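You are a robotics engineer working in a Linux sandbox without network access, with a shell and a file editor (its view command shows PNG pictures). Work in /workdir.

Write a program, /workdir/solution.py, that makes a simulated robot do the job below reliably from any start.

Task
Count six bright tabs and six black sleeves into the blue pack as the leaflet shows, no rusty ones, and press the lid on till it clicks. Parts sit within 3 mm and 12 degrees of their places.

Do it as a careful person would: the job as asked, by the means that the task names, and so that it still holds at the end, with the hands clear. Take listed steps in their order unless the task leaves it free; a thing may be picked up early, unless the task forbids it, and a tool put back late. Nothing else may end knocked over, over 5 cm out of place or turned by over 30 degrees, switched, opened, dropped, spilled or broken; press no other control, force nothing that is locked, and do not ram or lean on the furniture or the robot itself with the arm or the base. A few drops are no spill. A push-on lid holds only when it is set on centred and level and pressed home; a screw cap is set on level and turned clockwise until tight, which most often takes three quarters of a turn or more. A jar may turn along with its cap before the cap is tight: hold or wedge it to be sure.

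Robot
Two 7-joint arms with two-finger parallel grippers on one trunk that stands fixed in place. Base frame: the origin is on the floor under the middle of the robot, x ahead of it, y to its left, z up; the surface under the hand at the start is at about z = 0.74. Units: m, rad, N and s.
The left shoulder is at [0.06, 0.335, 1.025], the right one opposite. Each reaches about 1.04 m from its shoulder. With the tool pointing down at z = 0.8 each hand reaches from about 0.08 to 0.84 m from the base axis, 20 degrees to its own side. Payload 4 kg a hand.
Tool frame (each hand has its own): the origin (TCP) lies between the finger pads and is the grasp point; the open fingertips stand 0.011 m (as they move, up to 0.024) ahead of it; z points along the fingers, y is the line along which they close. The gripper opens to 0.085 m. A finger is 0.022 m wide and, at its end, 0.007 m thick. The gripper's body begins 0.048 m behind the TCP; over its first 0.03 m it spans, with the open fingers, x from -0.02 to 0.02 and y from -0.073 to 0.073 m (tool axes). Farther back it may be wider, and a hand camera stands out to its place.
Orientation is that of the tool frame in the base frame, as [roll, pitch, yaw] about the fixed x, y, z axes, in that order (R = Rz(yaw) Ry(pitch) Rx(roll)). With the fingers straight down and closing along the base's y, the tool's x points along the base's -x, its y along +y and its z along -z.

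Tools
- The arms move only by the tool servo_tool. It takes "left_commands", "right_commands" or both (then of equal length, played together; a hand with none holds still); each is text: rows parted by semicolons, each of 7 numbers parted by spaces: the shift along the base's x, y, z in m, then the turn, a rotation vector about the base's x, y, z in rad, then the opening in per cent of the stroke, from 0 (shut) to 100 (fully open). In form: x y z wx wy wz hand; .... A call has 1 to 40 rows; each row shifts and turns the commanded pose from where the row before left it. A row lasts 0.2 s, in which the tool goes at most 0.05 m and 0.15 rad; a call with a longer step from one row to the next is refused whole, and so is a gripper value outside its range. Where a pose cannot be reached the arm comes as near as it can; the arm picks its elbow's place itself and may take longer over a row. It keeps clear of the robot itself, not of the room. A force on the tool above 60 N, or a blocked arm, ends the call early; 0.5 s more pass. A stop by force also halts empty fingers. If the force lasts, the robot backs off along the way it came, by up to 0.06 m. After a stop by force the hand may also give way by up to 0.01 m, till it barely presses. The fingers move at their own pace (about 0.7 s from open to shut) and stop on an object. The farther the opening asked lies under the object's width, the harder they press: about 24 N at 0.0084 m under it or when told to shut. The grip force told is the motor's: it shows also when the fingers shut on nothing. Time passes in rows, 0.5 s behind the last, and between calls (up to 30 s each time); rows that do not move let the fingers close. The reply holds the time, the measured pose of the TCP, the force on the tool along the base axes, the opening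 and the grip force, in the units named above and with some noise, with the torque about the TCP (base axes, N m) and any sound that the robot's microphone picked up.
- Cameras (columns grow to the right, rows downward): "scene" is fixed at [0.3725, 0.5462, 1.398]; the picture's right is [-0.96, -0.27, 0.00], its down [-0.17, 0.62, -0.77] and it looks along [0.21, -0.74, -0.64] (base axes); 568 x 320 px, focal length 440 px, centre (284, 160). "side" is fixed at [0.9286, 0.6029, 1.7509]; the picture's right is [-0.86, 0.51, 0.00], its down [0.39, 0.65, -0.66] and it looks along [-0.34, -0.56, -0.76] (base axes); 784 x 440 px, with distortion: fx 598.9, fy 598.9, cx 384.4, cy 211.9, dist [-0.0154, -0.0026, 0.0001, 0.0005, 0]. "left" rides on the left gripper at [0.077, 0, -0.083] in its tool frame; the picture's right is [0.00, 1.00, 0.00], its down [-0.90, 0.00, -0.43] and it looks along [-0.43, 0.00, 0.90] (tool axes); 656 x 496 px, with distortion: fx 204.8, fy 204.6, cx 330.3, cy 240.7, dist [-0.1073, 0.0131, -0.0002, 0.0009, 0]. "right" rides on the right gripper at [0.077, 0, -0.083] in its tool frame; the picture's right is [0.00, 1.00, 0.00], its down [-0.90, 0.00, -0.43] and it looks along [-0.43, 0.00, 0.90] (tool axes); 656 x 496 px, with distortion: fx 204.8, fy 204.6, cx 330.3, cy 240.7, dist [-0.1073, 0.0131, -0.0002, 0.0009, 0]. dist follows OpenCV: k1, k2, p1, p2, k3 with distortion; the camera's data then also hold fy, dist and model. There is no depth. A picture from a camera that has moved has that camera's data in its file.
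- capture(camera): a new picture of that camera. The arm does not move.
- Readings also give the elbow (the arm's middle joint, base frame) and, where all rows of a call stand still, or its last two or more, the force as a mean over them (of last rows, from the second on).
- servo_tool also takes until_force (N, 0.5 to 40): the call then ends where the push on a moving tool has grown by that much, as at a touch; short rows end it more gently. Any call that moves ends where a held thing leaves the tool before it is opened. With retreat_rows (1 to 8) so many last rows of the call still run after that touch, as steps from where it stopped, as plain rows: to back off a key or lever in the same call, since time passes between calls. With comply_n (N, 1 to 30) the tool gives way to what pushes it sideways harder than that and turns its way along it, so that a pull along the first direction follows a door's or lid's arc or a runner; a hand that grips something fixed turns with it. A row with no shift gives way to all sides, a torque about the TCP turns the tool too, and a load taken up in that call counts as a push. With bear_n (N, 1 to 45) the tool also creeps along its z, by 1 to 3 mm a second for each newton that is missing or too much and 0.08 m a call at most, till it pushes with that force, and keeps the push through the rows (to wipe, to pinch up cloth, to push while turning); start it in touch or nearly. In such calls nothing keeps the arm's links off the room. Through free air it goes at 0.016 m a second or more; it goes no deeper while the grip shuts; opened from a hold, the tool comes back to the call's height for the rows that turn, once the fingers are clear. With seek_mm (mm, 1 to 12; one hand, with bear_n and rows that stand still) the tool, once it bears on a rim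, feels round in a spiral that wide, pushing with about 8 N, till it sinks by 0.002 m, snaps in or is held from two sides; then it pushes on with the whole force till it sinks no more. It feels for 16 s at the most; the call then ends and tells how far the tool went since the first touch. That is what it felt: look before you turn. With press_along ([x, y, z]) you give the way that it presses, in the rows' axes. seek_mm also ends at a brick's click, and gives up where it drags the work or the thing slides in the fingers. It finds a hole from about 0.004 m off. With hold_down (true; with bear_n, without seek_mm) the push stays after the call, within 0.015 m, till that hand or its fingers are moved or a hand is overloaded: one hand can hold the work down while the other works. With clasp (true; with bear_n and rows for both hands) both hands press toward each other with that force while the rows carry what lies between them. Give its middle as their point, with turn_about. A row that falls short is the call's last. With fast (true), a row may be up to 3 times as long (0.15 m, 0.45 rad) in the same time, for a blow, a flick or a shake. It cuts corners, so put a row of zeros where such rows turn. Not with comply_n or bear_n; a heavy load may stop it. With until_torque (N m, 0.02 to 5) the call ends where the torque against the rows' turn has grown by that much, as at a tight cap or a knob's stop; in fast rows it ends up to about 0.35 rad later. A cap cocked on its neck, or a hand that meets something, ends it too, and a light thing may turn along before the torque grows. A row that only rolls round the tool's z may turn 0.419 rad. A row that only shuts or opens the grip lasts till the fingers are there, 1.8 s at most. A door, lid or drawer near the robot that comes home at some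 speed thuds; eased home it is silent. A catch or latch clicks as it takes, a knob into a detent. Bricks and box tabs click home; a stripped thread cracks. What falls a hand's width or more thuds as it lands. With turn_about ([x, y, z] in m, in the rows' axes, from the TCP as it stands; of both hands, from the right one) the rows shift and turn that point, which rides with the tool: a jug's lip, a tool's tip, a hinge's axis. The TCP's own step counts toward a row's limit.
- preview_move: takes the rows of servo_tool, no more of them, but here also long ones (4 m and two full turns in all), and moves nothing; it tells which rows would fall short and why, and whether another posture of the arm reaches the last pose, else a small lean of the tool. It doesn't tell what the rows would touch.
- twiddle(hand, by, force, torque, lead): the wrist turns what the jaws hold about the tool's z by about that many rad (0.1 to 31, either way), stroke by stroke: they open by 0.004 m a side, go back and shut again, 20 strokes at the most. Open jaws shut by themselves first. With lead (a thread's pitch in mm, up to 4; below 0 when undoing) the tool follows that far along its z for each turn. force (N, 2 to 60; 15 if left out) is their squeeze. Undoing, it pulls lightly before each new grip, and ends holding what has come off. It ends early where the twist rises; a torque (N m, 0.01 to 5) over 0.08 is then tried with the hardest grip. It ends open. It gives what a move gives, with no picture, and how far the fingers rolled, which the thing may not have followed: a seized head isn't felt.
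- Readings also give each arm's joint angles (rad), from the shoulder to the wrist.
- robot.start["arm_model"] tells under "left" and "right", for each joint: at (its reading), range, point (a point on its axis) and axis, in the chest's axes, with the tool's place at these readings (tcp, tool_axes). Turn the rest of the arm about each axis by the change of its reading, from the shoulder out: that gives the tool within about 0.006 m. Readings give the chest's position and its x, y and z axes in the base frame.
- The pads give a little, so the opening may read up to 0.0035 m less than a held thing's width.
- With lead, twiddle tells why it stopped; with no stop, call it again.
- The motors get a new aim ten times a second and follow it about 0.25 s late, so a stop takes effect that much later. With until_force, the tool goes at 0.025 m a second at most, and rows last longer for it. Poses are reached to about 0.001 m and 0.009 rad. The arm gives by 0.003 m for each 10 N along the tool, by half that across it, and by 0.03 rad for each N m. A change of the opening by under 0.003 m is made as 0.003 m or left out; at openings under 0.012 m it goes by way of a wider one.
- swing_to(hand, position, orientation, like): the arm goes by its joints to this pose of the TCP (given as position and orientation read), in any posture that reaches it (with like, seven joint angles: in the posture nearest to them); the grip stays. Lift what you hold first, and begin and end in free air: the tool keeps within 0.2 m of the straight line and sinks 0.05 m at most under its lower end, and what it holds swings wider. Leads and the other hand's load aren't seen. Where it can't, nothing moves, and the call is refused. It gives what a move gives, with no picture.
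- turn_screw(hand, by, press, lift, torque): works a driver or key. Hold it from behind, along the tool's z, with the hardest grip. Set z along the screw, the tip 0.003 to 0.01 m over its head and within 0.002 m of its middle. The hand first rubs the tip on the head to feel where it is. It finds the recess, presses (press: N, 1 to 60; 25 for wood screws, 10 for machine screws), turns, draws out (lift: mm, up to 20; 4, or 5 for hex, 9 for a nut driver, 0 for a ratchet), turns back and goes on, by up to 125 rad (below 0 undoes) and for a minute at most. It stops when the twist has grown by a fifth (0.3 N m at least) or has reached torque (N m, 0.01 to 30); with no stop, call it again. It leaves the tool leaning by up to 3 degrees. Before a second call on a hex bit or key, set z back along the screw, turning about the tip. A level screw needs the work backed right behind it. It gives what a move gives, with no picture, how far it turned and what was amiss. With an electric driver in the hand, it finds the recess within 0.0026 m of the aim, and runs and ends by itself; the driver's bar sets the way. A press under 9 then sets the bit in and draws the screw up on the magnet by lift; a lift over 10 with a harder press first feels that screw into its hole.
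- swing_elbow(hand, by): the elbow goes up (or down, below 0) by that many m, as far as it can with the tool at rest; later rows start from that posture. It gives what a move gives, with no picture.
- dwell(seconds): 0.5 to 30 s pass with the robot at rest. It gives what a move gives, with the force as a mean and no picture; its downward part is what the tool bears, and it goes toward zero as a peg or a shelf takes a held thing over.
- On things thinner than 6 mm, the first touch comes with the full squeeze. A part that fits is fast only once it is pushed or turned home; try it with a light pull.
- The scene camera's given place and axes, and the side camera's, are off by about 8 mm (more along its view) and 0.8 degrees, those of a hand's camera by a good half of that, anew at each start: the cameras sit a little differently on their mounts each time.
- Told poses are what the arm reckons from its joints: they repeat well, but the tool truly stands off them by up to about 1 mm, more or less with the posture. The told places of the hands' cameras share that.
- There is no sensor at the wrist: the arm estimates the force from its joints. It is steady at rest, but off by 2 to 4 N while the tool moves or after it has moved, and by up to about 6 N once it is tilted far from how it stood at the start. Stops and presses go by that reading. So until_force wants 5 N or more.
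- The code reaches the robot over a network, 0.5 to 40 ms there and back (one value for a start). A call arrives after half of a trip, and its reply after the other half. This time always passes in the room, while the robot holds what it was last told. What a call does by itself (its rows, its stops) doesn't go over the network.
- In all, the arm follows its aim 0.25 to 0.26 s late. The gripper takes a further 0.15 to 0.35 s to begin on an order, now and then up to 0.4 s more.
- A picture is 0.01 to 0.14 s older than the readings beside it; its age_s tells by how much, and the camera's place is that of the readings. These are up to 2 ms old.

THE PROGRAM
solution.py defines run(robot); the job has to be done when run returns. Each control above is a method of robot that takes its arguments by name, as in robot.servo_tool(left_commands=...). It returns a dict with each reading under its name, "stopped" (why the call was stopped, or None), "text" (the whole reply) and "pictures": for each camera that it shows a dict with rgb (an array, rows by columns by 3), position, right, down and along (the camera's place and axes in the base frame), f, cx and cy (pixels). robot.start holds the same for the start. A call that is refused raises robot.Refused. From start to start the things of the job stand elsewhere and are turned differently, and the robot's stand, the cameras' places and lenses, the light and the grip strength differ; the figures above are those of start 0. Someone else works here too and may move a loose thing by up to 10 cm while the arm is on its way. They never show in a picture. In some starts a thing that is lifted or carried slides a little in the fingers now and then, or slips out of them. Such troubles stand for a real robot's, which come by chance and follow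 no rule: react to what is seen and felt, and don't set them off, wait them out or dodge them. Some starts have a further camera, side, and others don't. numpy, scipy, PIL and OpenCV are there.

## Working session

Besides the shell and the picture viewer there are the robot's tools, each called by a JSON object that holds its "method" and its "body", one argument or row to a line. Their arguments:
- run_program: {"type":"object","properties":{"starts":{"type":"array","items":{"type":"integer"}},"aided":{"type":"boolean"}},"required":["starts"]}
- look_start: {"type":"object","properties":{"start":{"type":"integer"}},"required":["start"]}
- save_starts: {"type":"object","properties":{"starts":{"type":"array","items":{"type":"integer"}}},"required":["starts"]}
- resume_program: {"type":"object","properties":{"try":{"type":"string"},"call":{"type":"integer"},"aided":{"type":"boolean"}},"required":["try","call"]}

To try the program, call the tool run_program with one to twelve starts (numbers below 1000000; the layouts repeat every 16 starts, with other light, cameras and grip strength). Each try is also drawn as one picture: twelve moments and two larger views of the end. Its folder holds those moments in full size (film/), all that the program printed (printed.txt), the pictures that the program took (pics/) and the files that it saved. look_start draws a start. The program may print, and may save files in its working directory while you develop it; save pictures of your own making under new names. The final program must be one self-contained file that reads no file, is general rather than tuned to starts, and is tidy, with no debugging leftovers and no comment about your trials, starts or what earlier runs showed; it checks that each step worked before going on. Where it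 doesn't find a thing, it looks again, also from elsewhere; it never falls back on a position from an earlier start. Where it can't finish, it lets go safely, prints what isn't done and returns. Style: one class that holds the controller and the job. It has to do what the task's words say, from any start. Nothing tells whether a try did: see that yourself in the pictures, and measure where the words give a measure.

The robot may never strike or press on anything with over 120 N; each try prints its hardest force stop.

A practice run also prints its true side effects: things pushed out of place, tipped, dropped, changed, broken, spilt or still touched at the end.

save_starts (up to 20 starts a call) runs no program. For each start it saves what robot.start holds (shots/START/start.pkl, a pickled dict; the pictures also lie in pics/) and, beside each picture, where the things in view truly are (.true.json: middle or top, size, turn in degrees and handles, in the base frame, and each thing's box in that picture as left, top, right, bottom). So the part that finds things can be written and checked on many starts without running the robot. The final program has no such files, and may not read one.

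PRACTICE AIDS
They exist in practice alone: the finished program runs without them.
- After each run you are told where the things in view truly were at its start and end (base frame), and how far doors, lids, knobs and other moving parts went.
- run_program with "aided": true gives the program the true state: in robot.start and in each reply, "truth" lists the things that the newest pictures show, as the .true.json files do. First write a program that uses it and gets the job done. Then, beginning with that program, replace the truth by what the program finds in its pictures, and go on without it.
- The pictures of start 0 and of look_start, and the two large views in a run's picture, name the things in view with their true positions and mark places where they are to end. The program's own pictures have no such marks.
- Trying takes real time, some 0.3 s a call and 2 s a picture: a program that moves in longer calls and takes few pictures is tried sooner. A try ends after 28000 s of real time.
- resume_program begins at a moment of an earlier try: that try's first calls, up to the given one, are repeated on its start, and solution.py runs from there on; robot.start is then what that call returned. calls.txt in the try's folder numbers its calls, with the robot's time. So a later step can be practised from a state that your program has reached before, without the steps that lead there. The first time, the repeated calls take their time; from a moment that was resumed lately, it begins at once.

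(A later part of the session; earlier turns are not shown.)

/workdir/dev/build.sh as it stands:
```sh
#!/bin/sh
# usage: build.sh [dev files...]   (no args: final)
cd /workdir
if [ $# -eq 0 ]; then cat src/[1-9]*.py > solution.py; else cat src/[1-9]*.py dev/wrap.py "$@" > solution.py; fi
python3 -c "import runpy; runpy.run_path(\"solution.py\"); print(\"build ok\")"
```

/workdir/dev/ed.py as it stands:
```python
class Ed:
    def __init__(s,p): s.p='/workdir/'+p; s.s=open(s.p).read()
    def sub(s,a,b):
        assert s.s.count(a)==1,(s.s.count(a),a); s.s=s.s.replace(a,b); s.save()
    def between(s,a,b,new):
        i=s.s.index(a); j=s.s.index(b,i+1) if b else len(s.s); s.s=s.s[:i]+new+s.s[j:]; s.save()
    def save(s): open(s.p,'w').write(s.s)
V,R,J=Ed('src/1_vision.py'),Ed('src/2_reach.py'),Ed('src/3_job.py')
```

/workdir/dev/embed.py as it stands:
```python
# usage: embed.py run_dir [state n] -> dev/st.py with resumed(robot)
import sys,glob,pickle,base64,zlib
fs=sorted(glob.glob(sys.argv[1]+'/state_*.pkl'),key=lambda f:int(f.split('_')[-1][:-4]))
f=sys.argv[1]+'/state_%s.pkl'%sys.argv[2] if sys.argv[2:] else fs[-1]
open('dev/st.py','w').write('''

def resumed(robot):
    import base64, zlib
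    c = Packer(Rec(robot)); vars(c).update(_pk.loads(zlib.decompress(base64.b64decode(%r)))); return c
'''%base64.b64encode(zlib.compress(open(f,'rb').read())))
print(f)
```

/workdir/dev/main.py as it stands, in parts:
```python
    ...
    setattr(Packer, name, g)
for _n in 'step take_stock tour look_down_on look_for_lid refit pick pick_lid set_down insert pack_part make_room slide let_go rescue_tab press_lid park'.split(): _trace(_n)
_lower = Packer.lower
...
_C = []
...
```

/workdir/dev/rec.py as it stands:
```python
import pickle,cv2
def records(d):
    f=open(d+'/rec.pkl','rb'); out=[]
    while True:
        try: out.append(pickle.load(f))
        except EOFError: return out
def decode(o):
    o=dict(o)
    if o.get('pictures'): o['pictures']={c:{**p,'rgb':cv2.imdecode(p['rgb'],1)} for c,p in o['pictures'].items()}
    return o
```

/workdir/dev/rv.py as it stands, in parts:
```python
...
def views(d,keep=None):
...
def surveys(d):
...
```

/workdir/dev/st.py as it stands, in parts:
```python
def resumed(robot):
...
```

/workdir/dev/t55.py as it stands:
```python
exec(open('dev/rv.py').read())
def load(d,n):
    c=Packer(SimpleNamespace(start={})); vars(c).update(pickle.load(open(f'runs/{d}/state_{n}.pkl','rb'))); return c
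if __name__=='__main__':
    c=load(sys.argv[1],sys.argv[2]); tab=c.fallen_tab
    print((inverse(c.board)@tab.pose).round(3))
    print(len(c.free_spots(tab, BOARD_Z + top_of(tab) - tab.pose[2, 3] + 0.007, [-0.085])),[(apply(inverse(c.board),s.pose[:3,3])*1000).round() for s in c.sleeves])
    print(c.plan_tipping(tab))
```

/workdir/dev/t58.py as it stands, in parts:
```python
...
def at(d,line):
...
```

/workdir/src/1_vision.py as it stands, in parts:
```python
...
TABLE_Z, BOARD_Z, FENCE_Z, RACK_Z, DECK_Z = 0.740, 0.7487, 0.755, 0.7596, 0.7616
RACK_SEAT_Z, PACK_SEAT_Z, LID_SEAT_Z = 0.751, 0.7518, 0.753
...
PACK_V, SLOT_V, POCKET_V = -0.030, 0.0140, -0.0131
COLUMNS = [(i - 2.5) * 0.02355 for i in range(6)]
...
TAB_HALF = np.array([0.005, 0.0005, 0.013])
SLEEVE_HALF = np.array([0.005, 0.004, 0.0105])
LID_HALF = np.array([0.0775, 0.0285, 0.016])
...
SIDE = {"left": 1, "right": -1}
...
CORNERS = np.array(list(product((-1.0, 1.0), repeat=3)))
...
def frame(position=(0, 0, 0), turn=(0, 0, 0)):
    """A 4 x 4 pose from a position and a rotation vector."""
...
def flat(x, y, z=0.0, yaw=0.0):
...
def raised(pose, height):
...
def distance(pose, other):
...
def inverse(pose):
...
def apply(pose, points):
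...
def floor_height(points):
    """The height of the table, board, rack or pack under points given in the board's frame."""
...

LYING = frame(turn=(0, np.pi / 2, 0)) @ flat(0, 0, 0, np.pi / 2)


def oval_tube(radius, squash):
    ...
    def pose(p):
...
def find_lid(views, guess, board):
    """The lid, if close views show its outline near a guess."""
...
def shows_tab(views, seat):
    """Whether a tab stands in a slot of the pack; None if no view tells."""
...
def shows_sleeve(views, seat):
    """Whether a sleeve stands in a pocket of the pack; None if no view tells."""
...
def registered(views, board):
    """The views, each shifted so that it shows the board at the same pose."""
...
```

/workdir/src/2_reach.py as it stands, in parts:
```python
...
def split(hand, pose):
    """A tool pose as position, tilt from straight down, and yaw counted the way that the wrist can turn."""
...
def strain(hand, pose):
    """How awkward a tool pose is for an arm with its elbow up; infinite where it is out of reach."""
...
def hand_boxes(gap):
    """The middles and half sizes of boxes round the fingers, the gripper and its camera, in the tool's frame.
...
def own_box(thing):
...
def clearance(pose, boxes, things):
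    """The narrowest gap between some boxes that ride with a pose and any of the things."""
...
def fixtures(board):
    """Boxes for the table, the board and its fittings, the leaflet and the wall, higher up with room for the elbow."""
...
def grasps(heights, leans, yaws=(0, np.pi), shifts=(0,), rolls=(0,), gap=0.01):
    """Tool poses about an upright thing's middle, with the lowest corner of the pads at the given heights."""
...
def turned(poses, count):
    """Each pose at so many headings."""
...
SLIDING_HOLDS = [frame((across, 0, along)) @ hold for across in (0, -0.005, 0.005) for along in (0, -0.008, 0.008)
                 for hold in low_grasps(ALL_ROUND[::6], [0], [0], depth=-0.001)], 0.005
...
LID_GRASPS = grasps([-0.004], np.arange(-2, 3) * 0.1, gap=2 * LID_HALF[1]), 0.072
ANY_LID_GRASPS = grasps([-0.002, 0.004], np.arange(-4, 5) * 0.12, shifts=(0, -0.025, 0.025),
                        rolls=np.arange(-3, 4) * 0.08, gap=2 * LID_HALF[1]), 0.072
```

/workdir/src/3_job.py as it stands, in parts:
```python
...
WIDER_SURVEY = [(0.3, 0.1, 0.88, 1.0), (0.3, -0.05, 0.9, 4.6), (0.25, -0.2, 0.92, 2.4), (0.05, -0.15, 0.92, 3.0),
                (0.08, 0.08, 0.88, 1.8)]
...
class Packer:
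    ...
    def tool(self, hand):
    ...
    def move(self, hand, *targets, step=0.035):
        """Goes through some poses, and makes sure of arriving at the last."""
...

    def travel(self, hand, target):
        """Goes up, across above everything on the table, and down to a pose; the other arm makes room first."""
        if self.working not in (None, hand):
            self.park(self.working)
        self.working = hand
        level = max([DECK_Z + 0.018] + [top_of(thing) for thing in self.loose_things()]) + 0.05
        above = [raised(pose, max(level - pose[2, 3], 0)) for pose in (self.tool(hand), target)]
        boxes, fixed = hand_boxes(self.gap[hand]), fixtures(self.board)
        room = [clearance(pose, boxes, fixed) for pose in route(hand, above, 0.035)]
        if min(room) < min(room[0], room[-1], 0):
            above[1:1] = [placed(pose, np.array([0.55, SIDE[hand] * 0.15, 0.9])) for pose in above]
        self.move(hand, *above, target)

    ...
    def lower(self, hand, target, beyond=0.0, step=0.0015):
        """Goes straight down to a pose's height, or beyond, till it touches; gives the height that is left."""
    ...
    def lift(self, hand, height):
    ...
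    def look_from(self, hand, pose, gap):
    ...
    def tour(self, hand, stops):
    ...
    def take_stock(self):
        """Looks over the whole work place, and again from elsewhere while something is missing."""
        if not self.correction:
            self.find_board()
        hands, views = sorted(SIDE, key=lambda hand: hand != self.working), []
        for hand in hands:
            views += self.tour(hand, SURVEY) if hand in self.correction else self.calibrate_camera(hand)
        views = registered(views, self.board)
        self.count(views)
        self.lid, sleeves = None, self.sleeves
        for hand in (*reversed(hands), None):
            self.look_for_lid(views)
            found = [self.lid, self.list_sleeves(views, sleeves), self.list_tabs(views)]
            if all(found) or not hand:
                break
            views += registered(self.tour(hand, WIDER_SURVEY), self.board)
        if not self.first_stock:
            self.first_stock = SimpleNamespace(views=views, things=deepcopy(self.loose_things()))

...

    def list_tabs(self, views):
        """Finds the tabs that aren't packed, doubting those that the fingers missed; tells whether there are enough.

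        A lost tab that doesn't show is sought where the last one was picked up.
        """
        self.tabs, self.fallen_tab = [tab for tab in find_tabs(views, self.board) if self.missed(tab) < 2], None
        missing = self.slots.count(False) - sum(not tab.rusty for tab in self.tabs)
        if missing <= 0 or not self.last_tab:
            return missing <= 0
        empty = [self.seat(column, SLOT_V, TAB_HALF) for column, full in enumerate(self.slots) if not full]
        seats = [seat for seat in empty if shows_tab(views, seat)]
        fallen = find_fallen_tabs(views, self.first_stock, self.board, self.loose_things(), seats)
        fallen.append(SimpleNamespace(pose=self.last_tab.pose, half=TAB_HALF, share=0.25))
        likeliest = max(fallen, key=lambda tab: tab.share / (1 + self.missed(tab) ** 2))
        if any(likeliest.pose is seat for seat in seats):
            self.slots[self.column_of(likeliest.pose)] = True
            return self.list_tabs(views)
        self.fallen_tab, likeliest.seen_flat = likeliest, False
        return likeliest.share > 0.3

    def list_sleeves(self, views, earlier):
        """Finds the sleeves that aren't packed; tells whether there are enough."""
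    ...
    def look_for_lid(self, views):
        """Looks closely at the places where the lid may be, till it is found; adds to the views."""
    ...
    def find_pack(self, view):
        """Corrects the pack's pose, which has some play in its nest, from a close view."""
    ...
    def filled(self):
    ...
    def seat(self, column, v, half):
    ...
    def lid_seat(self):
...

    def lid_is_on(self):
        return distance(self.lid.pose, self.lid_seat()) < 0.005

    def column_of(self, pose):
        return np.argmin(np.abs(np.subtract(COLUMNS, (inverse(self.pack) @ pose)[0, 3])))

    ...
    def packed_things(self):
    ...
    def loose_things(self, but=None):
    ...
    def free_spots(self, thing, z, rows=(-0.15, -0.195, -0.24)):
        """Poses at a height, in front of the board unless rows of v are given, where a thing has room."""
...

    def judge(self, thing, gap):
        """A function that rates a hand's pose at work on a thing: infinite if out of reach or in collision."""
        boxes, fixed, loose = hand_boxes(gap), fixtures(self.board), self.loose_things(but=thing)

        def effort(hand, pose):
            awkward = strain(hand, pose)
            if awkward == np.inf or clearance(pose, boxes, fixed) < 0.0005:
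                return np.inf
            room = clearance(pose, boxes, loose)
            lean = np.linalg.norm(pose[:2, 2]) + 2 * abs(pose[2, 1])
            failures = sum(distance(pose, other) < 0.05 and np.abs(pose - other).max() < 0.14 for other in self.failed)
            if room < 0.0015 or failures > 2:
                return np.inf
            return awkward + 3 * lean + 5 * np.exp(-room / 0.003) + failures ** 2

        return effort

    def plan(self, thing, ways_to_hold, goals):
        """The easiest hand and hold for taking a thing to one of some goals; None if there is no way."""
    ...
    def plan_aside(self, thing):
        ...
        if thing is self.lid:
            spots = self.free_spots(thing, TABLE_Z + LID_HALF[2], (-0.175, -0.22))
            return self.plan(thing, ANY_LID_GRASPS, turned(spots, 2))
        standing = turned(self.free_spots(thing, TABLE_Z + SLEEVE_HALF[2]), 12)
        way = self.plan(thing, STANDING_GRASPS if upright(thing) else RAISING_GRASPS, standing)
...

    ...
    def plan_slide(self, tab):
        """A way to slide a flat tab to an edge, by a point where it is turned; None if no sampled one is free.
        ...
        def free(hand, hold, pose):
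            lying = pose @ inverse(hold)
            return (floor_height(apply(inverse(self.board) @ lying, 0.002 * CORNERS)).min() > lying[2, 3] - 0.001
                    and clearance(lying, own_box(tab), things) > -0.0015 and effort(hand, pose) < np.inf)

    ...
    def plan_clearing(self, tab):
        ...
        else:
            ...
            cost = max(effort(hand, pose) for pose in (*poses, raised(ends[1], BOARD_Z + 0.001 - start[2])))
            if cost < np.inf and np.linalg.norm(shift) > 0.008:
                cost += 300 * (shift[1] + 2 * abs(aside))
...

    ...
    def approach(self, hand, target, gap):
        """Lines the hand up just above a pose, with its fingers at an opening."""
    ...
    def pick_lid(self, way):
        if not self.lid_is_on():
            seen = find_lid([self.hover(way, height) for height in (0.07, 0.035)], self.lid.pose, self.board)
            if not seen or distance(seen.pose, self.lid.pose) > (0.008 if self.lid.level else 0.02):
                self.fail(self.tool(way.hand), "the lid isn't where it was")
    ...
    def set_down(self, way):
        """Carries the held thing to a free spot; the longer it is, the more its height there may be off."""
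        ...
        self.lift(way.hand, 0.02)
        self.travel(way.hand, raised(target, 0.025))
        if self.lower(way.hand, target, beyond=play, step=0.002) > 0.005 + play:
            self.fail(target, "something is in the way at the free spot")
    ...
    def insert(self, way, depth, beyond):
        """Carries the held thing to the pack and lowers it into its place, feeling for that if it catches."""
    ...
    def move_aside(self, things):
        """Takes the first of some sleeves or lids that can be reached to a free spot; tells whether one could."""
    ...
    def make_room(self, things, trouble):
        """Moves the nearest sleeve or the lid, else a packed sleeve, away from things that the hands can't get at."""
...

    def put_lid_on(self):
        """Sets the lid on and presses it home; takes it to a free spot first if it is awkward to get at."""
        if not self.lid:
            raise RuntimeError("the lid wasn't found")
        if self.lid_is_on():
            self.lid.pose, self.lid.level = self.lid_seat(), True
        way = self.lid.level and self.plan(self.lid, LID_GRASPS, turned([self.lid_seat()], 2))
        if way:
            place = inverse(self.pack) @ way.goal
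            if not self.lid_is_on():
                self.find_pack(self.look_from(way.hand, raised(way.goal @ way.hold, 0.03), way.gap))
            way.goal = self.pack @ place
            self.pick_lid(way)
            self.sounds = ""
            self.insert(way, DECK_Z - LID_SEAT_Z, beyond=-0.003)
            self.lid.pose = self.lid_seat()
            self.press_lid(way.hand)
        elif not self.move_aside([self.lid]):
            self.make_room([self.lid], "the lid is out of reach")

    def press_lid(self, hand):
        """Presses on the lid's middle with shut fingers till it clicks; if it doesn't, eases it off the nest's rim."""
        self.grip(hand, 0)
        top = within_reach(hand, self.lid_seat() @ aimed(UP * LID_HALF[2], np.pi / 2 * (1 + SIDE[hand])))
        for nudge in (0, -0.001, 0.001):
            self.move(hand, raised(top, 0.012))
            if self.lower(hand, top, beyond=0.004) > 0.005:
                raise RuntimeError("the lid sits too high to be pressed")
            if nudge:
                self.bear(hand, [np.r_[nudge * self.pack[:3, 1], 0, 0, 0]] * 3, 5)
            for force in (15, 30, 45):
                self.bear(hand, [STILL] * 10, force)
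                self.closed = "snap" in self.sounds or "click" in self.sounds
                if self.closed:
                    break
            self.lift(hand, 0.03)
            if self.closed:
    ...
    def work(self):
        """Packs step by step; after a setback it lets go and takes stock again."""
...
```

```bash
cd /workdir && cat > dev/t66.py <<'E'
exec(open('dev/t58.py').read().split("if __name__=='__main__'")[0])
c=at('030_start14',424); tab=c.fallen_tab
holds,gap=SLIDING_HOLDS; e=c.judge(tab,gap)
print(tab.pose[2,3],sum(e(h,tab.pose@x)<np.inf for h in SIDE for x in holds))
w=c.plan_slide(tab); print(w)
things=fixtures(c.board)+c.loose_things(but=tab)
print(clearance(tab.pose,own_box(tab),things), floor_height(apply(inverse(c.board) @ tab.pose, 0.002 * CORNERS)).min())
for x in holds[:4]: print([(strain(h,tab.pose@x),clearance(tab.pose@x,hand_boxes(gap),fixtures(c.board))) for h in SIDE])
E
python3 dev/t66.py; grep -v '^  #' runs/030_start14/log.txt | sed -n 75,135p | cut -c1-200; awk '/^def find_fallen_tabs/,/^def xxxx/' src/1_vision.py
```

```text
0.7600999999999999 36
None
0.0 0.7596
[(inf, np.float64(0.0015503284493367797)), (np.float64(1.2762398214788067), np.float64(0.0015503284493367797))]
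[(inf, np.float64(0.0015503284493367797)), (np.float64(0.5371011218883379), np.float64(0.0015503284493367797))]
[(inf, np.float64(0.0015503284493367797)), (np.float64(0.05607635468150751), np.float64(0.0015503284493367797))]
[(inf, np.float64(0.0015503284493367797)), (np.float64(0.08633770496703153), np.float64(0.0015503284493367797))]
= left 11.1
= left 11.2
= left 1.0
> tour right
= packed (12.2,-16.7,765,y-0,t0)
> step
> pick right cost1.5 lean0/0 (202.8,-35.4,763.9,y-0 s0.00)
= left -0.2
> pack_part right cost1.5 lean0/0 (202.8,-35.4,763.9,y-0 s0.00)
> insert right cost1.5 lean0/0 (202.8,-35.4,763.9,y-0 s0.00)
= left -0.0
> tour right
= packed (36.2,-16.5,765,y180,t0)
> step
> pick right cost1.6 lean0/0 (167.0,-35.2,764.1,y0 s0.00)
= left -0.0
!! step the fingers found nothing
> let_go
> park right
> take_stock
> tour left
> tour right
> park left
> look_for_lid
> tour left
> park right
= stock RR 111110000000 (299.2,-26.7,750.5,y51 s1.00) (-290.1,-101.8,750.5,y3 s0.99) (-6.1,97.5,759.2,y97 s0.99) (-107.0,66.7,759.2,y112 s0.99) (-257.2,-97.8,759.2,y54 s0.99) (99.0,-57.9,759.2,y115 s0
> step
> rescue_tab
> tour right
> park left
= flat (167.7,-22.4,760.1,y90 L1.00 s0.49) (167.7,-23.2,760,y-0,t90)
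> make_room no bright tab was found within reach
> refit (99.0,-57.9,759.2,y115 s0.94)
= refit (98.7,-58.7,759.2,y125 s1.00) (99.3,-58.6,759,y121,t0)
> pick right cost0.2 lean0/0 (98.7,-58.7,759.2,y115 s0.94)
= left 0.3
> set_down right cost0.2 lean0/0 (98.7,-58.7,759.2,y115 s0.94)
= left 0.5
> step
> rescue_tab
> tour right
= flat (167.7,-22.4,760.1,y90 L1.00 s0.48) (167.7,-23.2,760,y-0,t90)
> make_room no bright tab was found within reach
!! step no bright tab was found within reach
> let_go
> park right
> take_stock
> tour left
> tour right
> park left
> look_for_lid
> tour left
> park right
= stock RR 111110000000 (299.2,-26.8,750.5,y51 s1.00) (-107.1,66.8,759.2,y115 s1.00) (-290.1,-101.8,750.5,y-178 s0.99) (-257.2,-97.8,759.2,y58 s0.99) (-100.1,-195.3,750.5,y125 s0.97) (-6.2,97.5,759.2,
> step
> rescue_tab
> tour right
> park left
= flat (167.8,-22.7,760.1,y90 L1.00 s0.48) (167.7,-23.2,760,y-0,t90)
> make_room no bright tab was found within reach
def find_fallen_tabs(views, first, board, things, seats):
    """Rough poses of tabs, at rest on something or in one of some seats, that would explain what is new."""
    gone = [old for old in first.things if all(distance(old.pose, thing.pose) > 0.004 for thing in things)]
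    news = [(without_things(view, things), novelty(view, old, board, gone)) for view in views for old in first.views
            if np.abs(view.told - old.told).max() < 0.025]

    def evidence(points, normals):
        """For each view, how much patches at some points speak for a tab (above 0) or against one."""
        for view, new in news:
            ray, pixels = view.pose[:3, 3] - points, project(view, points)
            size = (0.15 / np.linalg.norm(ray, axis=-1)) ** 2 * (0.15 + np.abs(np.sum(unit(ray) * normals, axis=-1)))
            yield size * in_sight(view, pixels) * (sample(new, pixels) - 0.35)

    def rate(trials, resting=True):
        turns = Rotation.from_euler("ZXY", trials[:, 3:]).as_matrix()
        points = trials[:, None, :3] + TAB_FACE @ turns.transpose(0, 2, 1)
        aloft, normals = points[..., 2] - floor_height(points), turns[:, None, :, 1] @ board[:3, :3].T
        each = np.mean(list(evidence(apply(board, points), normals)) * (aloft > -0.001), axis=-1)
        unsupported = np.maximum(np.abs(aloft.min(axis=1) - 0.0005) - 0.001, 0)
        return np.maximum(each, 0.3 * each).sum(axis=0) - 100 * resting * unsupported

    plan = grid((-0.33, 0.33), (-0.2, 0.14), 0.002)
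    plan[..., 2] = floor_height(plan) + 0.003
    score = cv2.GaussianBlur(sum(np.maximum(each, 0) for each in evidence(apply(board, plan), UP)), (0, 0), 2.5)
    random, tabs = np.random.default_rng(0), []
    for seat in seats:
        trials = np.c_[apply(inverse(board) @ seat, 0.0005 * CORNERS), np.zeros_like(CORNERS)]
        tabs.append(SimpleNamespace(pose=seat, half=TAB_HALF, share=2 * rate(trials, resting=False).max()))
    for _ in range(4):
        place, fits = plan[np.unravel_index(np.argmax(score), score.shape)], []
        score[within(plan, place[:2], (0.02, 0.02))] = 0
        for height, lie, spin in ((-0.0025, np.pi / 2, 0), (0.002, 0, np.pi / 2), (0.005, 0, 0)):
            spread = np.array([0.004, 0.004, 0.002, 0.5, 0.2, 0.3])
            trials = random.normal(np.r_[place + UP * height, 0, lie, spin], spread * (1, 1, 1, 6, 1, 1), (1200, 6))
            for scale in 0.8 ** np.arange(3, 14):
                best = trials[np.argsort(-rate(trials))[:20]]
                trials = np.r_[best, np.repeat(best, 12, axis=0) + random.normal(size=(240, 6)) * spread * scale]
            fits.append((rate(best)[0], best[0]))
        share, p = max(fits, key=lambda found: found[0])
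        pose = board @ frame(p[:3], Rotation.from_euler("ZXY", p[3:]).as_rotvec())
        tabs.append(SimpleNamespace(pose=pose, half=TAB_HALF, share=share))
    return tabs


def fine_detail(image, softness):
    """The fine detail of a plan view, with all contrasts well over softness made alike."""
    detail = np.atleast_3d(cv2.GaussianBlur(image, (0, 0), 0.7) - cv2.GaussianBlur(image, (0, 0), 2.4))
    return detail / (np.linalg.norm(detail, axis=-1, keepdims=True) + softness)


def tab_stencils(yaw, step):
    """Filters for the foot, the middle and the window's end of a flat tab, which may each lie on another ground."""
    local = apply(flat(0, 0, 0, -yaw), grid((-0.017, 0.0171), (-0.017, 0.0171), step))
    slit = within(local, (0.0056, 0), (0.0056, 0.0033)) & ~within(local, (0.0046, 0), (0.0046, 0.0014))
    stencil = fine_detail(np.float32(within(local, (0, 0), TAB_HALF[::-2]) & ~slit), 0.1)[..., 0]
    parts = np.digitize(local[..., 0], (-0.002, 0.005))
    return [stencil * (parts == part) / np.abs(stencil).sum() for part in range(3)]


def find_flat_tab(views, board, guess):
    """The tab that lies flat near a pose, marked as rusty or not, its z toward the window; None if there is none."""
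    step, place, tabs = 0.0005, apply(inverse(board), guess[:3, 3]), []
    for floor in np.unique(floor_height(place + 0.012 * CORNERS)):
        plan = grid((-0.036, 0.036), (-0.036, 0.036), step) + (*place[:2], floor + TAB_HALF[1])
        points, level = apply(board, plan), (floor_height(plan) == floor) & within(plan, place[:2], (0.022, 0.022))
        images = [fine_detail(np.log(sample(view.colour, project(view, points)) + np.float32(25)), 0.01)
                  for view in views]
        for yaw in np.radians(np.arange(2, 360, 4)):
            score = level * sum(np.linalg.norm(cv2.filter2D(image, -1, stencil), axis=-1)
                                for stencil in tab_stencils(yaw, step) for image in images) / len(images)
            peak = np.unravel_index(np.argmax(score), score.shape)
            tabs.append(SimpleNamespace(pose=flat(*points[peak], yaw + yaw_of(board)) @ LYING, share=score[peak]))
    tab = max(tabs, key=lambda found: found.share)
    foot = apply(tab.pose, 0.8 * TAB_FACE[TAB_FACE[:, 2] < 0])
    tab.rusty = np.median([sample(view.redness, project(view, foot)) for view in views]) > 0.2
    expected = abs(guess[2, 1]) > 0.98 and distance(tab.pose, guess) < 0.006
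    return tab if tab.share > (0.24 if expected else 0.33) else None


def sight(view, pose, edges):
    """The pose of the board or the pack as one view shows it; None if it isn't near the given one."""
    p, share = fit([view], lambda p: apply(pose @ tilted(p), edges), np.zeros(6),
                   [0.003, 0.003, 0.0004, 0.001, 0.001, 0.02], (5, 3, 2, 1.5), sharp=15)
    return pose @ flat(*p[:3], p[5]) if share > 0.4 else None


def registered(views, board):
    """The views, each shifted so that it shows the board at the same pose."""
    sightings = [(view, sight(view, board, BOARD_EDGES)) for view in views]
    return [view if seen is None else SimpleNamespace(**{**vars(view), "pose": board @ inverse(seen) @ view.pose})
            for view, seen in sightings]
```

```bash
cd /workdir && python3 - <<'E'
exec(open('/workdir/dev/ed.py').read())
J.sub('@ lying, 0.002 * CORNERS)).min()','@ lying, 0.0015 * CORNERS)).min()')
E
python3 dev/t66.py | cut -c1-100 | head -3; ls dev/*.py | tr '\n' ' '; grep -l "plan_slide" dev/*.py; python3 dev/t50.py 030_start8:$(grep -B8 -m1 'fell short' runs/030_start8/log.txt | grep '^  #' | head -1 | sed 's/  #\([0-9]*\).*/\1/')-$(grep -B8 -m1 'fell short' runs/030_start8/log.txt | grep '^  #' | tail -1 | sed 's/  #\([0-9]*\).*/\1/') | cut -c1-250; grep -B8 -m1 'fell short' runs/030_start8/log.txt | cut -c1-200
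```

```text
0.7600999999999999 36
namespace(thing=namespace(pose=array([[ 0.05, -0.  ,  1.  ,  0.58],
       [ 1.  ,  0.  , -0.05, -0.23],
dev/ba.py dev/base.py dev/cap.py dev/cfg.py dev/collect.py dev/drop.py dev/ed.py dev/embed.py dev/exp1.py dev/exp2.py dev/exp3.py dev/exp4.py dev/exp5.py dev/exp6.py dev/exp7.py dev/exp8.py dev/exp9.py dev/exph.py dev/final_018.py dev/geo.py dev/held.py dev/main.py dev/rec.py dev/rv.py dev/show.py dev/slips.py dev/st.py dev/stop.py dev/summ.py dev/t10.py dev/t11.py dev/t12.py dev/t13.py dev/t14.py dev/t15.py dev/t16.py dev/t17.py dev/t18.py dev/t19.py dev/t2.py dev/t20.py dev/t21.py dev/t22.py dev/t23.py dev/t24.py dev/t25.py dev/t26.py dev/t27.py dev/t28.py dev/t29.py dev/t3.py dev/t30.py dev/t31.py dev/t32.py dev/t33.py dev/t34.py dev/t35.py dev/t36.py dev/t37.py dev/t38.py dev/t39.py dev/t4.py dev/t40.py dev/t41.py dev/t42.py dev/t43.py dev/t44.py dev/t45.py dev/t5.py dev/t50.py dev/t51.py dev/t52.py dev/t53.py dev/t54.py dev/t55.py dev/t56.py dev/t57.py dev/t58.py dev/t59.py dev/t6.py dev/t60.py dev/t61.py dev/t62.py dev/t63.py dev/t64.py dev/t65.py dev/t66.py dev/t7.py dev/t8.py dev/t9.py dev/t_sl.py dev/tv.py dev/wrap.py dev/final_018.py
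dev/t58.py
dev/t66.py
dict_keys(['at', 'range', 'point', 'axis', 'slides', 'tcp', 'tool_axes'])
587 right [0.485 0.009 0.772] [-0.001  0.    -1.   ] wrist [0.425 0.344 0.057] 0.55 q [ 0.6    0.864 -0.124  1.48   0.131  0.806  0.745] elbow [0.3269, -0.1539, 1.2988] strain 0.1
    ["right joints allow a turn about the tool's z of: [4.712, -2.967]"]
588 right [0.484 0.009 0.792] [-0.002  0.    -1.   ] wrist [0.424 0.344 0.077] 0.552 q [ 0.597  0.831 -0.131  1.471  0.127  0.848  0.749] elbow [0.3201, -0.1599, 1.3091] strain 0.1
    ["right joints allow a turn about the tool's z of: [4.712, -2.967]"]
589 right [ 0.668 -0.05   0.813] [-0.     0.003 -1.   ] wrist [0.609 0.284 0.098] 0.679 q [ 0.38   1.089 -0.141  0.808  0.127  1.25   1.009] elbow [0.4079, -0.1971, 1.221] strain 0.5
    ["right joints allow a turn about the tool's z of: [4.363, -2.269]"]
590 right [ 0.67  -0.05   0.809] [ 0.013  0.001 -1.   ] wrist [0.606 0.285 0.094] 0.676 q [ 0.384  1.089 -0.136  0.822  0.134  1.227  1.   ] elbow [0.4071, -0.196, 1.221] strain 0.5
    ["right joints allow a turn about the tool's z of: [4.363, -2.269]"]
591 right [ 0.671 -0.05   0.809] [ 0.016 -0.001 -1.   ] wrist [0.606 0.286 0.094] 0.676 q [ 0.386  1.089 -0.134  0.822  0.136  1.223  0.998] elbow [0.407, -0.1949, 1.2199] strain 0.5
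    ["right joints allow a turn about the tool's z of: [4.363, -2.269]"]
592 right [ 0.67  -0.049  0.808] [ 0.011 -0.001 -1.   ] wrist [0.607 0.286 0.093] 0.677 q [ 0.384  1.096 -0.138  0.812  0.134  1.232  1.005] elbow [0.4079, -0.1949, 1.2179] strain 0.5
    ["right joints allow a turn about the tool's z of: [4.363, -2.269]"]
  #587 servo r t=846.2 [0.4847, 0.0091, 0.7725] F [-1.22, -2.02, 1.43] gap 0.0536 26.1   
= lid (-45.0,-217.5,756.1,y-179 s0.63) (-43.1,-216.8,756,y2,t180)
> insert right cost0.7 lean0/0 (-45.0,-217.5,756.1,y-179 s0.63)
  #588 servo r t=847.7 [0.484, 0.0091, 0.7919] F [0.7, -1.6, -1.4] gap 0.0536 25.9   
  #589 servo r t=850.2 [0.6684, -0.0498, 0.8131] F [0.2, -1.5, -2.4] gap 0.0536 25.0   
  #590 servo r t=851.4 [0.6702, -0.0498, 0.8094] F [0.1, -2.5, 8.9] gap 0.0536 26.4   
  #591 servo r t=852.3 [0.6706, -0.0495, 0.809] F [-0.2, -3.2, 18.2] gap 0.0539 27.1   
  #592 servo r t=853.2 [0.6704, -0.0492, 0.8078] F [0.7, -2.9, 27.0] gap 0.0539 27.3   
!! step the right arm fell short
```

```bash
cd /workdir && python3 - <<'E'
exec(open('/workdir/dev/ed.py').read())
J.between('    def lid_is_on(self):','    def column_of','')
J.sub('''        if not self.lid_is_on():
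            seen = find_lid(''','''        if self.lid.level:
            seen = find_lid(''')
J.sub('> (0.008 if self.lid.level else 0.02):','> 0.008:')
J.between('    def put_lid_on(self):','    def press_lid','''    def put_lid_on(self):
        """Sets the lid on and presses it home; first turns it over or takes it to a free spot, if that is needed."""
        if not self.lid:
            raise RuntimeError("the lid wasn't found")
        way = self.lid.level and self.plan(self.lid, LID_GRASPS, turned([self.lid_seat()], 2))
        if way and self.feels_lid_top(way):
            place = inverse(self.pack) @ way.goal
            self.find_pack(self.look_from(way.hand, raised(way.goal @ way.hold, 0.03), way.gap))
            way.goal = self.pack @ place
            self.pick_lid(way)
            self.sounds = ""
            self.insert(way, DECK_Z - LID_SEAT_Z, beyond=-0.003)
            self.lid.pose = self.lid_seat()
            self.press_lid(way.hand)
        elif not (way and self.turn_lid_over()) and not self.move_aside([self.lid]):
            self.make_room([self.lid], "the lid is out of reach")

    def feels_lid_top(self, way):
        """Tells by a touch with shut fingers whether the lid lies the right way up."""
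        inside = self.lid.pose @ way.hold @ frame((0, 0, -0.012))
        self.approach(way.hand, raised(inside, 0.008), 0)
        met = self.lower(way.hand, inside, step=0.002) > LID_HALF[2] / 3
        self.lift(way.hand, 0.03)
        return met

    def turn_lid_over(self):
        """Stands the lid on one end, so far past upright that it tips onto its rim; tells whether it could."""
        goals = [spot @ TIPPING @ flat(0, 0, 0, yaw) for spot in self.lid_spots() for yaw in (0, np.pi)]
        if way := self.plan(self.lid, LID_END_GRASPS, goals):
            self.pick_lid(way)
            self.move(way.hand, raised(self.tool(way.hand), 0.19), raised(way.goal @ way.hold, 0.09))
            self.set_down(way)
            self.take_stock()
        return bool(way)

''')
J.sub('''            spots = self.free_spots(thing, TABLE_Z + LID_HALF[2], (-0.175, -0.22))
            return self.plan(thing, ANY_LID_GRASPS, turned(spots, 2))
''','''            return self.plan(thing, ANY_LID_GRASPS, self.lid_spots())
''')
J.sub('''    def judge(self, thing, gap):''','''    def lid_spots(self):
        return turned(self.free_spots(self.lid, TABLE_Z + LID_HALF[2], (-0.175, -0.22)), 2)

    def judge(self, thing, gap):''')
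R.s+='''LID_END_GRASPS = grasps([-0.008], [0.9, 1.0, 1.1], shifts=[0.052], gap=2 * LID_HALF[1]), 0.08
'''; R.save()
V.sub('''LYING = frame(turn=(0, np.pi / 2, 0)) @ flat(0, 0, 0, np.pi / 2)
''','''LYING = frame(turn=(0, np.pi / 2, 0)) @ flat(0, 0, 0, np.pi / 2)
TIPPING = frame((0.042, 0, 0.054), (0, -2.25, 0))  # the lid on its end, from the place where it is to come to lie
''')
E
cat > dev/t67.py <<'E'
exec(open('dev/t58.py').read().split("if __name__=='__main__'")[0])
for d in sorted(glob.glob('runs/025_start*'))+['runs/027_start0','runs/027_start13','runs/030_start14']:
    c=load(d[5:],max(int(f.split('_')[-1][:-4]) for f in glob.glob(d+'/state_*'))); c.failed=[]; c.sleeves=[]; out=''
    goals = [spot @ TIPPING @ flat(0, 0, 0, yaw) for spot in c.lid_spots() for yaw in (0, np.pi)]
    for s in c.lid_spots()[::2]:
        c.lid.pose=s; w=c.plan(c.lid,LID_END_GRASPS,goals)
        out+=' %s%.1f'%(w.hand[0],w.cost) if w else ' --'
    print(int(d.split('start')[1])%16,out)
print(apply(TIPPING,CORNERS*LID_HALF).min(0), w and (w.goal@w.hold))
E
python3 dev/t67.py
```

```text
1  r9.4 -- r9.3 l12.3 r9.2 l11.9 l12.1 l11.7
2  r12.0 r11.6 -- r12.0 -- l12.1 l12.1
3  r9.7 r12.1 r9.7 -- l10.0 l12.0 l12.1
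4  l8.6 l8.8 l8.7 l8.9 l8.8 l9.0 l8.8 l9.1 l8.9 l9.1
5  l9.0 r9.0 r9.3 r8.9 r9.2 r8.9 r9.2 l9.2 l9.6 l9.2 l12.0
6  l9.1 l9.4 l9.2 l9.6 l9.3 l9.7 l9.4 l9.8
7  r9.1 r9.1 r9.5 r9.0 r9.4 r8.9 r9.3 r8.8 r9.1
8  l8.7 l8.9 l8.8 l9.0 l8.9 l9.1 l8.9 l9.2 l9.0 l9.3
9  l8.8 l9.1 l8.9 l9.2 l9.0 l9.3 l9.0 l9.3 r9.0
10  l8.8 l9.0 l8.8 l9.1 l8.9 l9.2 l9.0 l9.3 l9.0 l9.3
11  r8.9 r9.2 r8.9 r9.1 r8.8 r9.1 l9.4 l9.8 l9.4 l12.0 l9.4
12  l8.8 l9.0 l8.8 l9.1 l8.9 l9.2 l9.0 l9.3 l9.0 l9.3 l9.0
0  l9.0 l9.3 l9.1 r12.1 l9.2 -- l9.3 l9.7
13  r9.0 r9.4 r9.0 r9.3 r8.9 r9.2 l12.1 l11.7 l11.9
14  l9.6 r11.6 l9.8 r11.9 l9.9 l12.2
[-0.02 -0.03 -0.02] [[ 0.01  1.   -0.05  0.44]
 [ 0.22 -0.05 -0.97  0.06]
 [-0.98  0.   -0.22  0.85]
 [ 0.    0.    0.    1.  ]]
```

```bash
cd /workdir && cat > dev/exp10.py <<'E'


def run(robot):
    c = resumed(robot); _C[:] = [c]; c.work()
E
sed -n '680,688p' runs/030_start3/log.txt | cut -c1-100; sed -n '843,850p' runs/030_start8/log.txt | cut -c1-100; sed -i "s/rescue_tab press_lid park/rescue_tab press_lid park turn_lid_over feels_lid_top/" dev/main.py; ls runs/030_start3/state_* | sed 's/.*state_//' | sort -n | tr '\n' ' '
```

```text
  #469 servo r t=694.9 [0.5978, 0.0049, 0.8144] F [-0.2, -2.0, -0.1] gap 0.0719 0.0   
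  #470 capture right 
> pick_lid right cost0.3 lean0/0 (-50.0,-175.0,756.0,y180 s0.81)
  #471 servo r t=696.9 [0.4518, 0.0532, 0.842] F [-0.2, -1.0, 0.7] gap 0.0719 0.0   
  #472 capture right 
  #473 servo r t=698.0 [0.4519, 0.053, 0.8061] F [0.7, -0.2, 0.8] gap 0.0719 0.0   
  #474 capture right 
> pick right cost0.3 lean0/0 (-53.5,-174.4,757.0,y180 s0.81)
  #475 servo r t=699.9 [0.4517, 0.0568, 0.7932] F [-0.4, -0.6, 0.1] gap 0.0719 0.0   
  #579 servo r t=835.8 [0.6671, -0.0492, 0.8141] F [1.3, -1.2, -0.7] gap 0.0725 0.0   
  #580 capture right 
> pick_lid right cost0.7 lean0/0 (-50.0,-220.0,756.0,y180 s0.63)
  #581 servo r t=838.7 [0.4829, 0.014, 0.8424] F [-0.3, -3.5, -0.3] gap 0.0725 0.0   
  #582 capture right 
  #583 servo r t=839.9 [0.4823, 0.0143, 0.8062] F [0.6, -1.8, -1.5] gap 0.0725 0.1   
  #584 capture right 
> pick right cost0.7 lean0/0 (-45.0,-217.5,756.1,y-179 s0.63)
47.pkl 63.pkl 81.pkl 99.pkl 118.pkl 132.pkl 148.pkl 166.pkl 176.pkl 216.pkl 229.pkl 270.pkl 293.pkl 318.pkl 339.pkl 357.pkl 369.pkl 396.pkl 410.pkl 454.pkl 468.pkl 552.pkl 596.pkl 604.pkl 645.pkl 649.pkl 688.pkl 693.pkl 731.pkl 735.pkl 773.pkl 781.pkl 
```

```bash
cd /workdir && python3 dev/embed.py runs/030_start3 468 && sh dev/build.sh dev/main.py dev/st.py dev/exp10.py
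```

```text
runs/030_start3/state_468.pkl
build ok
```

{"method": "resume_program", "body": {
  "try": "030_start3",
  "call": 468,
  "aided": true
}}

```text
start 3: the program ran to its end; ended at 1726 s after 797 calls; force stops 0; side effects: none; picture: runs/031_start3/film.png
truly, at the start (base frame, m): bright steel tab middle [0.587, 0.246, 0.764], turned -88.0 degrees; black plastic sleeve middle [0.716, 0.151, 0.759], turned 0.0 degrees; black plastic sleeve middle [0.541, 0.19, 0.759], turned 26.0 degrees; bright steel tab middle [0.638, 0.193, 0.764], turned -88.0 degrees; black plastic sleeve middle [0.693, 0.137, 0.759], turned -17.0 degrees; black plastic sleeve middle [0.666, 0.183, 0.759], turned -100.0 degrees; black plastic sleeve middle [0.693, -0.245, 0.759], turned 47.0 degrees; black plastic sleeve middle [0.541, -0.21, 0.759], turned -29.0 degrees; bright steel tab middle [0.649, -0.212, 0.764], turned -88.0 degrees; clear pack lid middle [0.739, -0.085, 0.765], turned 84.0 degrees; rusty reject tab middle [0.647, -0.14, 0.764], turned -88.0 degrees; blue pack middle [0.598, 0.007, 0.755], turned -88.0 degrees; counting work board middle [0.628, 0.008, 0.75], turned -88.0 degrees
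truly, at the end (base frame, m): bright steel tab middle [0.599, 0.027, 0.765], turned -91.0 degrees; black plastic sleeve middle [0.572, 0.074, 0.762], turned -92.0 degrees; bright steel tab middle [0.6, 0.05, 0.765], turned -91.0 degrees; black plastic sleeve middle [0.57, -0.044, 0.762], turned 88.0 degrees; bright steel tab middle [0.6, 0.073, 0.765], turned -91.0 degrees; black plastic sleeve middle [0.572, 0.05, 0.762], turned -91.0 degrees; black plastic sleeve middle [0.571, 0.027, 0.762], turned -92.0 degrees; bright steel tab middle [0.599, -0.021, 0.765], turned -91.0 degrees; bright steel tab middle [0.597, 0.002, 0.765], turned -91.0 degrees; black plastic sleeve middle [0.57, -0.02, 0.762], turned 89.0 degrees; black plastic sleeve middle [0.571, 0.003, 0.762], turned 88.0 degrees; bright steel tab middle [0.627, -0.049, 0.749], turned 62.0 degrees; clear pack lid middle [0.452, 0.056, 0.756], turned 91.0 degrees; rusty reject tab middle [0.583, 0.18, 0.764], turned -91.0 degrees; rusty reject tab middle [0.627, -0.137, 0.764], turned -91.0 degrees; blue pack middle [0.584, 0.015, 0.755], turned -91.0 degrees
Setback: the fingers found nothing.
Setback: the fingers found nothing.
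Setback: the fingers found nothing.
Setback: the fingers found nothing.
Setback: the fingers found nothing.
Setback: the fingers found nothing.
Setback: the fingers found nothing.
Setback: the fingers found nothing.
Setback: the fingers found nothing.
Setback: the fingers found nothing.
Setback: the fingers found nothing.
Setback: the fingers found nothing.
Setback: the fingers found nothing.
Setback: the fingers found nothing.
Setback: the fingers found nothing.
Setback: the fingers found nothing.
Setback: the fingers found nothing.
Not done: 0 tabs and 0 sleeves are missing from the pack, and the lid isn't pressed on.
```

```bash
cd /workdir && cat > dev/t68.py <<'E'
exec(open('dev/rv.py').read())
d='runs/'+sys.argv[1]; last={}
for n,(name,kw,o) in enumerate(records(d)):
    for t in o.get('truth') or []:
        if sys.argv[2] in t['name']:
            k=t['name']; p=np.array(t['centre'])
            if k not in last or np.linalg.norm(p-last[k])>.002: print(n,k,p.round(3).tolist(),t['yaw'],t['tilt']); last[k]=p
E
python3 dev/t68.py 030_start3 'blue pack'; sed -n '596,612p;657,679p' runs/030_start3/log.txt | cut -c1-220
```

```text
0 blue pack [0.598, 0.007, 0.755] -88.0 0
464 blue pack [0.584, 0.015, 0.755] -91.0 0
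  #406 servo r t=607.0 [0.7393, -0.0869, 0.8017] F [1.1, -1.7, -0.9] gap 0.0719 0.0   
  #407 servo r t=609.1 [0.7391, -0.0867, 0.7828] F [0.2, -1.3, 0.4] gap 0.0719 0.0 {'until_force': 6}  
= left 0.9
  #408 servo r t=611.1 [0.7392, -0.0866, 0.7836] F [0.18, -1.46, 1.79] gap 0.0543 15.0   
= lid (96.1,108.2,765.2,y172 s0.87) (96.0,108.2,765,y172,t0)
  #409 servo r t=612.6 [0.7392, -0.0872, 0.8031] F [0.1, -1.0, -0.9] gap 0.0543 14.6   
  #410 servo r t=614.3 [0.5972, 0.0034, 0.8293] F [-0.3, -0.9, -0.4] gap 0.0728 0.0   
= dropped 3 6
!! step dropped on purpose
> let_go
  #411 servo r t=615.5 [0.5973, 0.0035, 0.8293] F [-0.93, -0.49, 0.04] gap 0.0728 0.2   
  #412 servo r t=617.4 [0.5975, 0.0034, 0.8652] F [-0.4, -0.6, -1.9] gap 0.0728 0.0   
> park right
  #413 servo r t=619.2 [0.4892, -0.1457, 0.9384] F [0.6, -0.4, -0.3] gap 0.0728 0.1   
  #414 servo r t=621.1 [0.4362, -0.2196, 0.9757] F [-1.1, -1.0, 0.1] gap 0.0728 0.1   
  #415 servo r t=622.2 [0.4, -0.2698, 1.0] F [0.5, -1.0, 0.1] gap 0.0728 0.1   
> take_stock
= stock RR 111111111111 lid (50.8,118.6,758.1,y173 s0.81) fallen None
> step
> pick_lid right cost3.6 lean13/14 (50.8,118.6,758.1,y173 s0.81)
  #455 servo r t=664.8 [0.7468, -0.0439, 0.8481] F [-0.6, -1.6, 0.2] gap 0.0724 0.1   
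  #456 capture right 
  #457 servo r t=666.0 [0.747, -0.0435, 0.8123] F [-0.3, -1.9, 0.1] gap 0.0724 0.0   
  #458 capture right 
> pick right cost3.6 lean13/14 (51.4,116.7,765.0,y173 s0.81)
  #459 servo r t=668.5 [0.7472, -0.0443, 0.8156] F [0.1, -1.0, 1.0] gap 0.0724 0.1   
  #460 servo r t=669.8 [0.7467, -0.0449, 0.8047] F [-0.2, -1.4, -0.2] gap 0.0724 0.0   
  #461 servo r t=671.9 [0.747, -0.0451, 0.7851] F [1.2, -2.3, 0.1] gap 0.0724 0.1 {'until_force': 6}  
= left 0.2
  #462 servo r t=673.9 [0.7473, -0.0442, 0.786] F [0.31, -1.61, 1.6] gap 0.0561 16.2   
= lid (51.4,116.7,765.0,y173 s0.81) (51.2,115.4,764,y173,t167)
> set_down right cost3.6 lean13/14 (51.4,116.7,765.0,y173 s0.81)
  #463 servo r t=675.5 [0.7464, -0.0451, 0.8049] F [1.1, -1.3, -0.7] gap 0.0563 17.1   
  #464 servo r t=682.9 [0.5499, 0.0172, 0.8359] F [-0.3, -0.2, -0.3] gap 0.0543 14.5   
  #465 servo r t=685.4 [0.4509, 0.0483, 0.8013] F [-0.3, -1.5, 0.6] gap 0.0543 14.0   
  #466 servo r t=689.3 [0.4509, 0.0486, 0.769] F [-1.1, 0.2, 0.5] gap 0.0543 14.4 {'until_force': 6}  
= left -6.7
  #467 servo r t=690.8 [0.4508, 0.0487, 0.7691] F [-1.09, 0.21, 0.61] gap 0.0719 0.0   
  #468 servo r t=692.7 [0.451, 0.0486, 0.8038] F [-0.2, -1.4, -0.3] gap 0.0719 0.0   
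> step
```

```bash
cd /workdir && cat > dev/t69.py <<'E'
exec(open('dev/rv.py').read())
for d in ['runs/030_start%d'%i for i in (3,12,11)]+['runs/025_start70','runs/026_start8']:
    for ns,st in surveys(d)[:6]:
        V=list(views(d,set(ns[-18:])).values())
        R=registered(V,st.board); print(d,len(V),np.array([1000*distance(a.pose,b.pose) for a,b in zip(V,R)]).round(1))
E
python3 dev/t69.py
```

```text
runs/030_start3 18 [0.3 0.4 0.5 0.4 0.3 0.5 0.5 0.9 0.1 0.4 0.3 0.3 0.1 0.1 0.3 0.4 0.2 0.8]
runs/030_start3 18 [0.7 1.  0.6 0.4 0.5 0.3 0.7 0.4 0.3 0.2 0.4 0.2 0.5 0.1 0.1 0.2 0.4 0.4]
runs/030_start3 16 [0.3 0.2 0.4 0.4 0.5 0.3 0.5 0.3 0.3 0.2 0.5 0.3 0.1 0.2 0.4 0.4]
runs/030_start3 18 [0.4 1.2 0.9 0.3 1.2 0.3 0.7 0.8 0.9 0.8 0.8 0.7 0.8 0.8 1.2 1.  0.6 1.4]
runs/030_start3 16 [0. 0. 0. 0. 0. 0. 0. 0. 0. 0. 0. 0. 0. 0. 0. 0.]
runs/030_start3 16 [0. 0. 0. 0. 0. 0. 0. 0. 0. 0. 0. 0. 0. 0. 0. 0.]
runs/030_start12 18 [0.7 0.4 0.5 0.7 0.4 0.5 0.4 0.4 0.2 1.  0.2 0.4 0.1 0.2 0.  0.6 0.5 0.3]
runs/030_start12 18 [0.  1.6 0.6 0.4 0.3 0.6 0.9 0.6 1.  0.3 0.7 0.3 0.3 0.8 1.  1.1 0.3 1.1]
runs/030_start12 16 [0.6 0.5 0.3 0.7 0.8 0.6 0.9 0.5 0.8 0.3 0.6 0.8 1.3 1.1 0.4 1. ]
runs/030_start12 18 [0.4 0.7 0.6 0.5 0.7 0.4 0.6 0.4 0.5 0.7 0.5 0.5 0.3 0.5 0.1 0.3 0.8 0.5]
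runs/030_start12 18 [0.5 0.5 0.7 0.8 0.6 0.8 0.8 0.3 0.8 0.6 0.1 0.5 0.3 0.5 0.2 0.4 1.  0.8]
runs/030_start12 18 [0.9 0.3 0.7 0.6 0.6 0.4 0.6 0.5 0.8 0.4 0.8 0.6 0.2 0.3 0.2 0.4 0.5 1. ]
runs/030_start11 18 [0.5 0.8 0.8 0.6 0.5 0.8 0.7 1.2 0.2 0.6 0.3 0.4 0.4 0.1 0.5 0.3 0.3 0.1]
runs/030_start11 18 [0.  0.5 0.3 1.  0.7 0.5 0.5 0.3 1.1 0.3 0.6 0.4 0.2 0.5 0.6 0.6 0.6 0.2]
runs/030_start11 18 [0.6 0.4 0.5 1.4 0.4 0.4 0.5 0.3 0.4 0.9 1.  0.8 0.2 0.2 0.4 0.7 0.9 1.8]
runs/030_start11 18 [0.7 0.8 1.8 0.7 0.5 0.2 0.3 0.3 0.4 0.8 0.2 0.5 0.4 0.4 0.5 0.3 0.4 1.1]
runs/030_start11 16 [0.6 0.7 1.1 0.8 0.9 0.8 1.7 0.3 0.5 0.4 0.6 0.5 0.1 1.  0.5 5.6]
runs/025_start70 18 [1.2 0.8 1.3 1.2 1.1 1.  0.9 0.6 0.1 0.3 0.3 0.2 0.2 0.2 0.1 0.9 0.2 0.6]
runs/026_start8 18 [1.  0.9 0.8 0.9 0.8 0.8 0.6 1.  0.3 0.4 0.3 0.5 0.  0.3 0.1 1.  0.3 0.4]
runs/026_start8 18 [0.3 0.4 0.9 0.4 0.9 1.2 0.8 0.8 0.7 0.6 0.4 0.2 0.4 0.3 0.2 0.4 0.2 0.9]
runs/026_start8 18 [0.2 0.6 1.  0.6 0.7 0.7 0.8 0.3 0.6 0.4 0.3 0.2 0.5 0.2 0.2 0.4 0.3 0.7]
```

```bash
cd /workdir && python3 - <<'E'
exec(open('/workdir/dev/ed.py').read())
J.between('        views = registered(views, self.board)\n        self.count(views)','    def list_tabs','''        told, views = views, registered(views, self.board)
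        if np.mean([0 < distance(view.pose, other.pose) < 0.004 for view, other in zip(views, told)]) < 0.4:
            self.correction, self.first_stock, self.last_tab = {}, None, None
            raise RuntimeError("the work board isn't where it was")
        self.lid, sleeves = None, self.sleeves
        for hand in (*reversed(hands), None):
            self.look_for_lid(views)
            self.count(views)
            found = [self.lid, self.list_sleeves(views, sleeves), self.list_tabs(views)]
            if all(found) or not hand:
                break
            views += registered(self.tour(hand, WIDER_SURVEY), self.board)
        if not self.first_stock:
            self.first_stock = SimpleNamespace(views=views, things=deepcopy(self.loose_things()))

    def count(self, views):
        """Strikes from the tally the packed parts that some views show to be missing, unless the lid may hide them."""
        if not self.filled() or self.lid and clearance(self.lid.pose, own_box(self.lid), self.packed_things()) > 0.02:
            for column in range(len(COLUMNS)):
                self.slots[column] &= shows_tab(views, self.seat(column, SLOT_V, TAB_HALF)) is not False
                self.pockets[column] &= shows_sleeve(views, self.seat(column, POCKET_V, SLEEVE_HALF)) is not False

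''')
J.sub('''    def travel(self, hand, target):''','''    def travel(self, hand, target, margin=0.0):''')
J.sub('''for thing in self.loose_things()]) + 0.05
''','''for thing in self.loose_things()]) + 0.05 + margin
''')
J.sub('''        self.travel(way.hand, raised(target, 0.025))
''','''        self.travel(way.hand, raised(target, 0.025), margin=4 * play)
''')
E
sed -n '843,850p' runs/030_start8/log.txt | head -1; ls runs/030_start8/state_* | sed 's/.*state_//' | sort -n | tr '\n' ' '; python3 dev/embed.py runs/030_start8 578 && sh dev/build.sh dev/main.py dev/st.py dev/exp10.py; sed -i 's/c.work()/globals().update(MOST_SETBACKS=3); c.work()/' dev/exp10.py;  sh dev/build.sh dev/main.py dev/st.py dev/exp10.py
```

```text
  #579 servo r t=835.8 [0.6671, -0.0492, 0.8141] F [1.3, -1.2, -0.7] gap 0.0725 0.0   
50.pkl 69.pkl 86.pkl 104.pkl 140.pkl 158.pkl 172.pkl 182.pkl 226.pkl 230.pkl 232.pkl 251.pkl 276.pkl 297.pkl 310.pkl 355.pkl 376.pkl 380.pkl 382.pkl 396.pkl 417.pkl 433.pkl 451.pkl 467.pkl 485.pkl 503.pkl 516.pkl 562.pkl 575.pkl 592.pkl 642.pkl 657.pkl 708.pkl 725.pkl 778.pkl 801.pkl 846.pkl 859.pkl 875.pkl build okTraceback (most recent call last):
  File "/workdir/dev/embed.py", line 10, in <module>
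    '''%base64.b64encode(zlib.compress(open(f,'rb').read())))
                                       ~~~~^^^^^^^^
FileNotFoundError: [Errno 2] No such file or directory: 'runs/030_start8/state_578.pkl'
```

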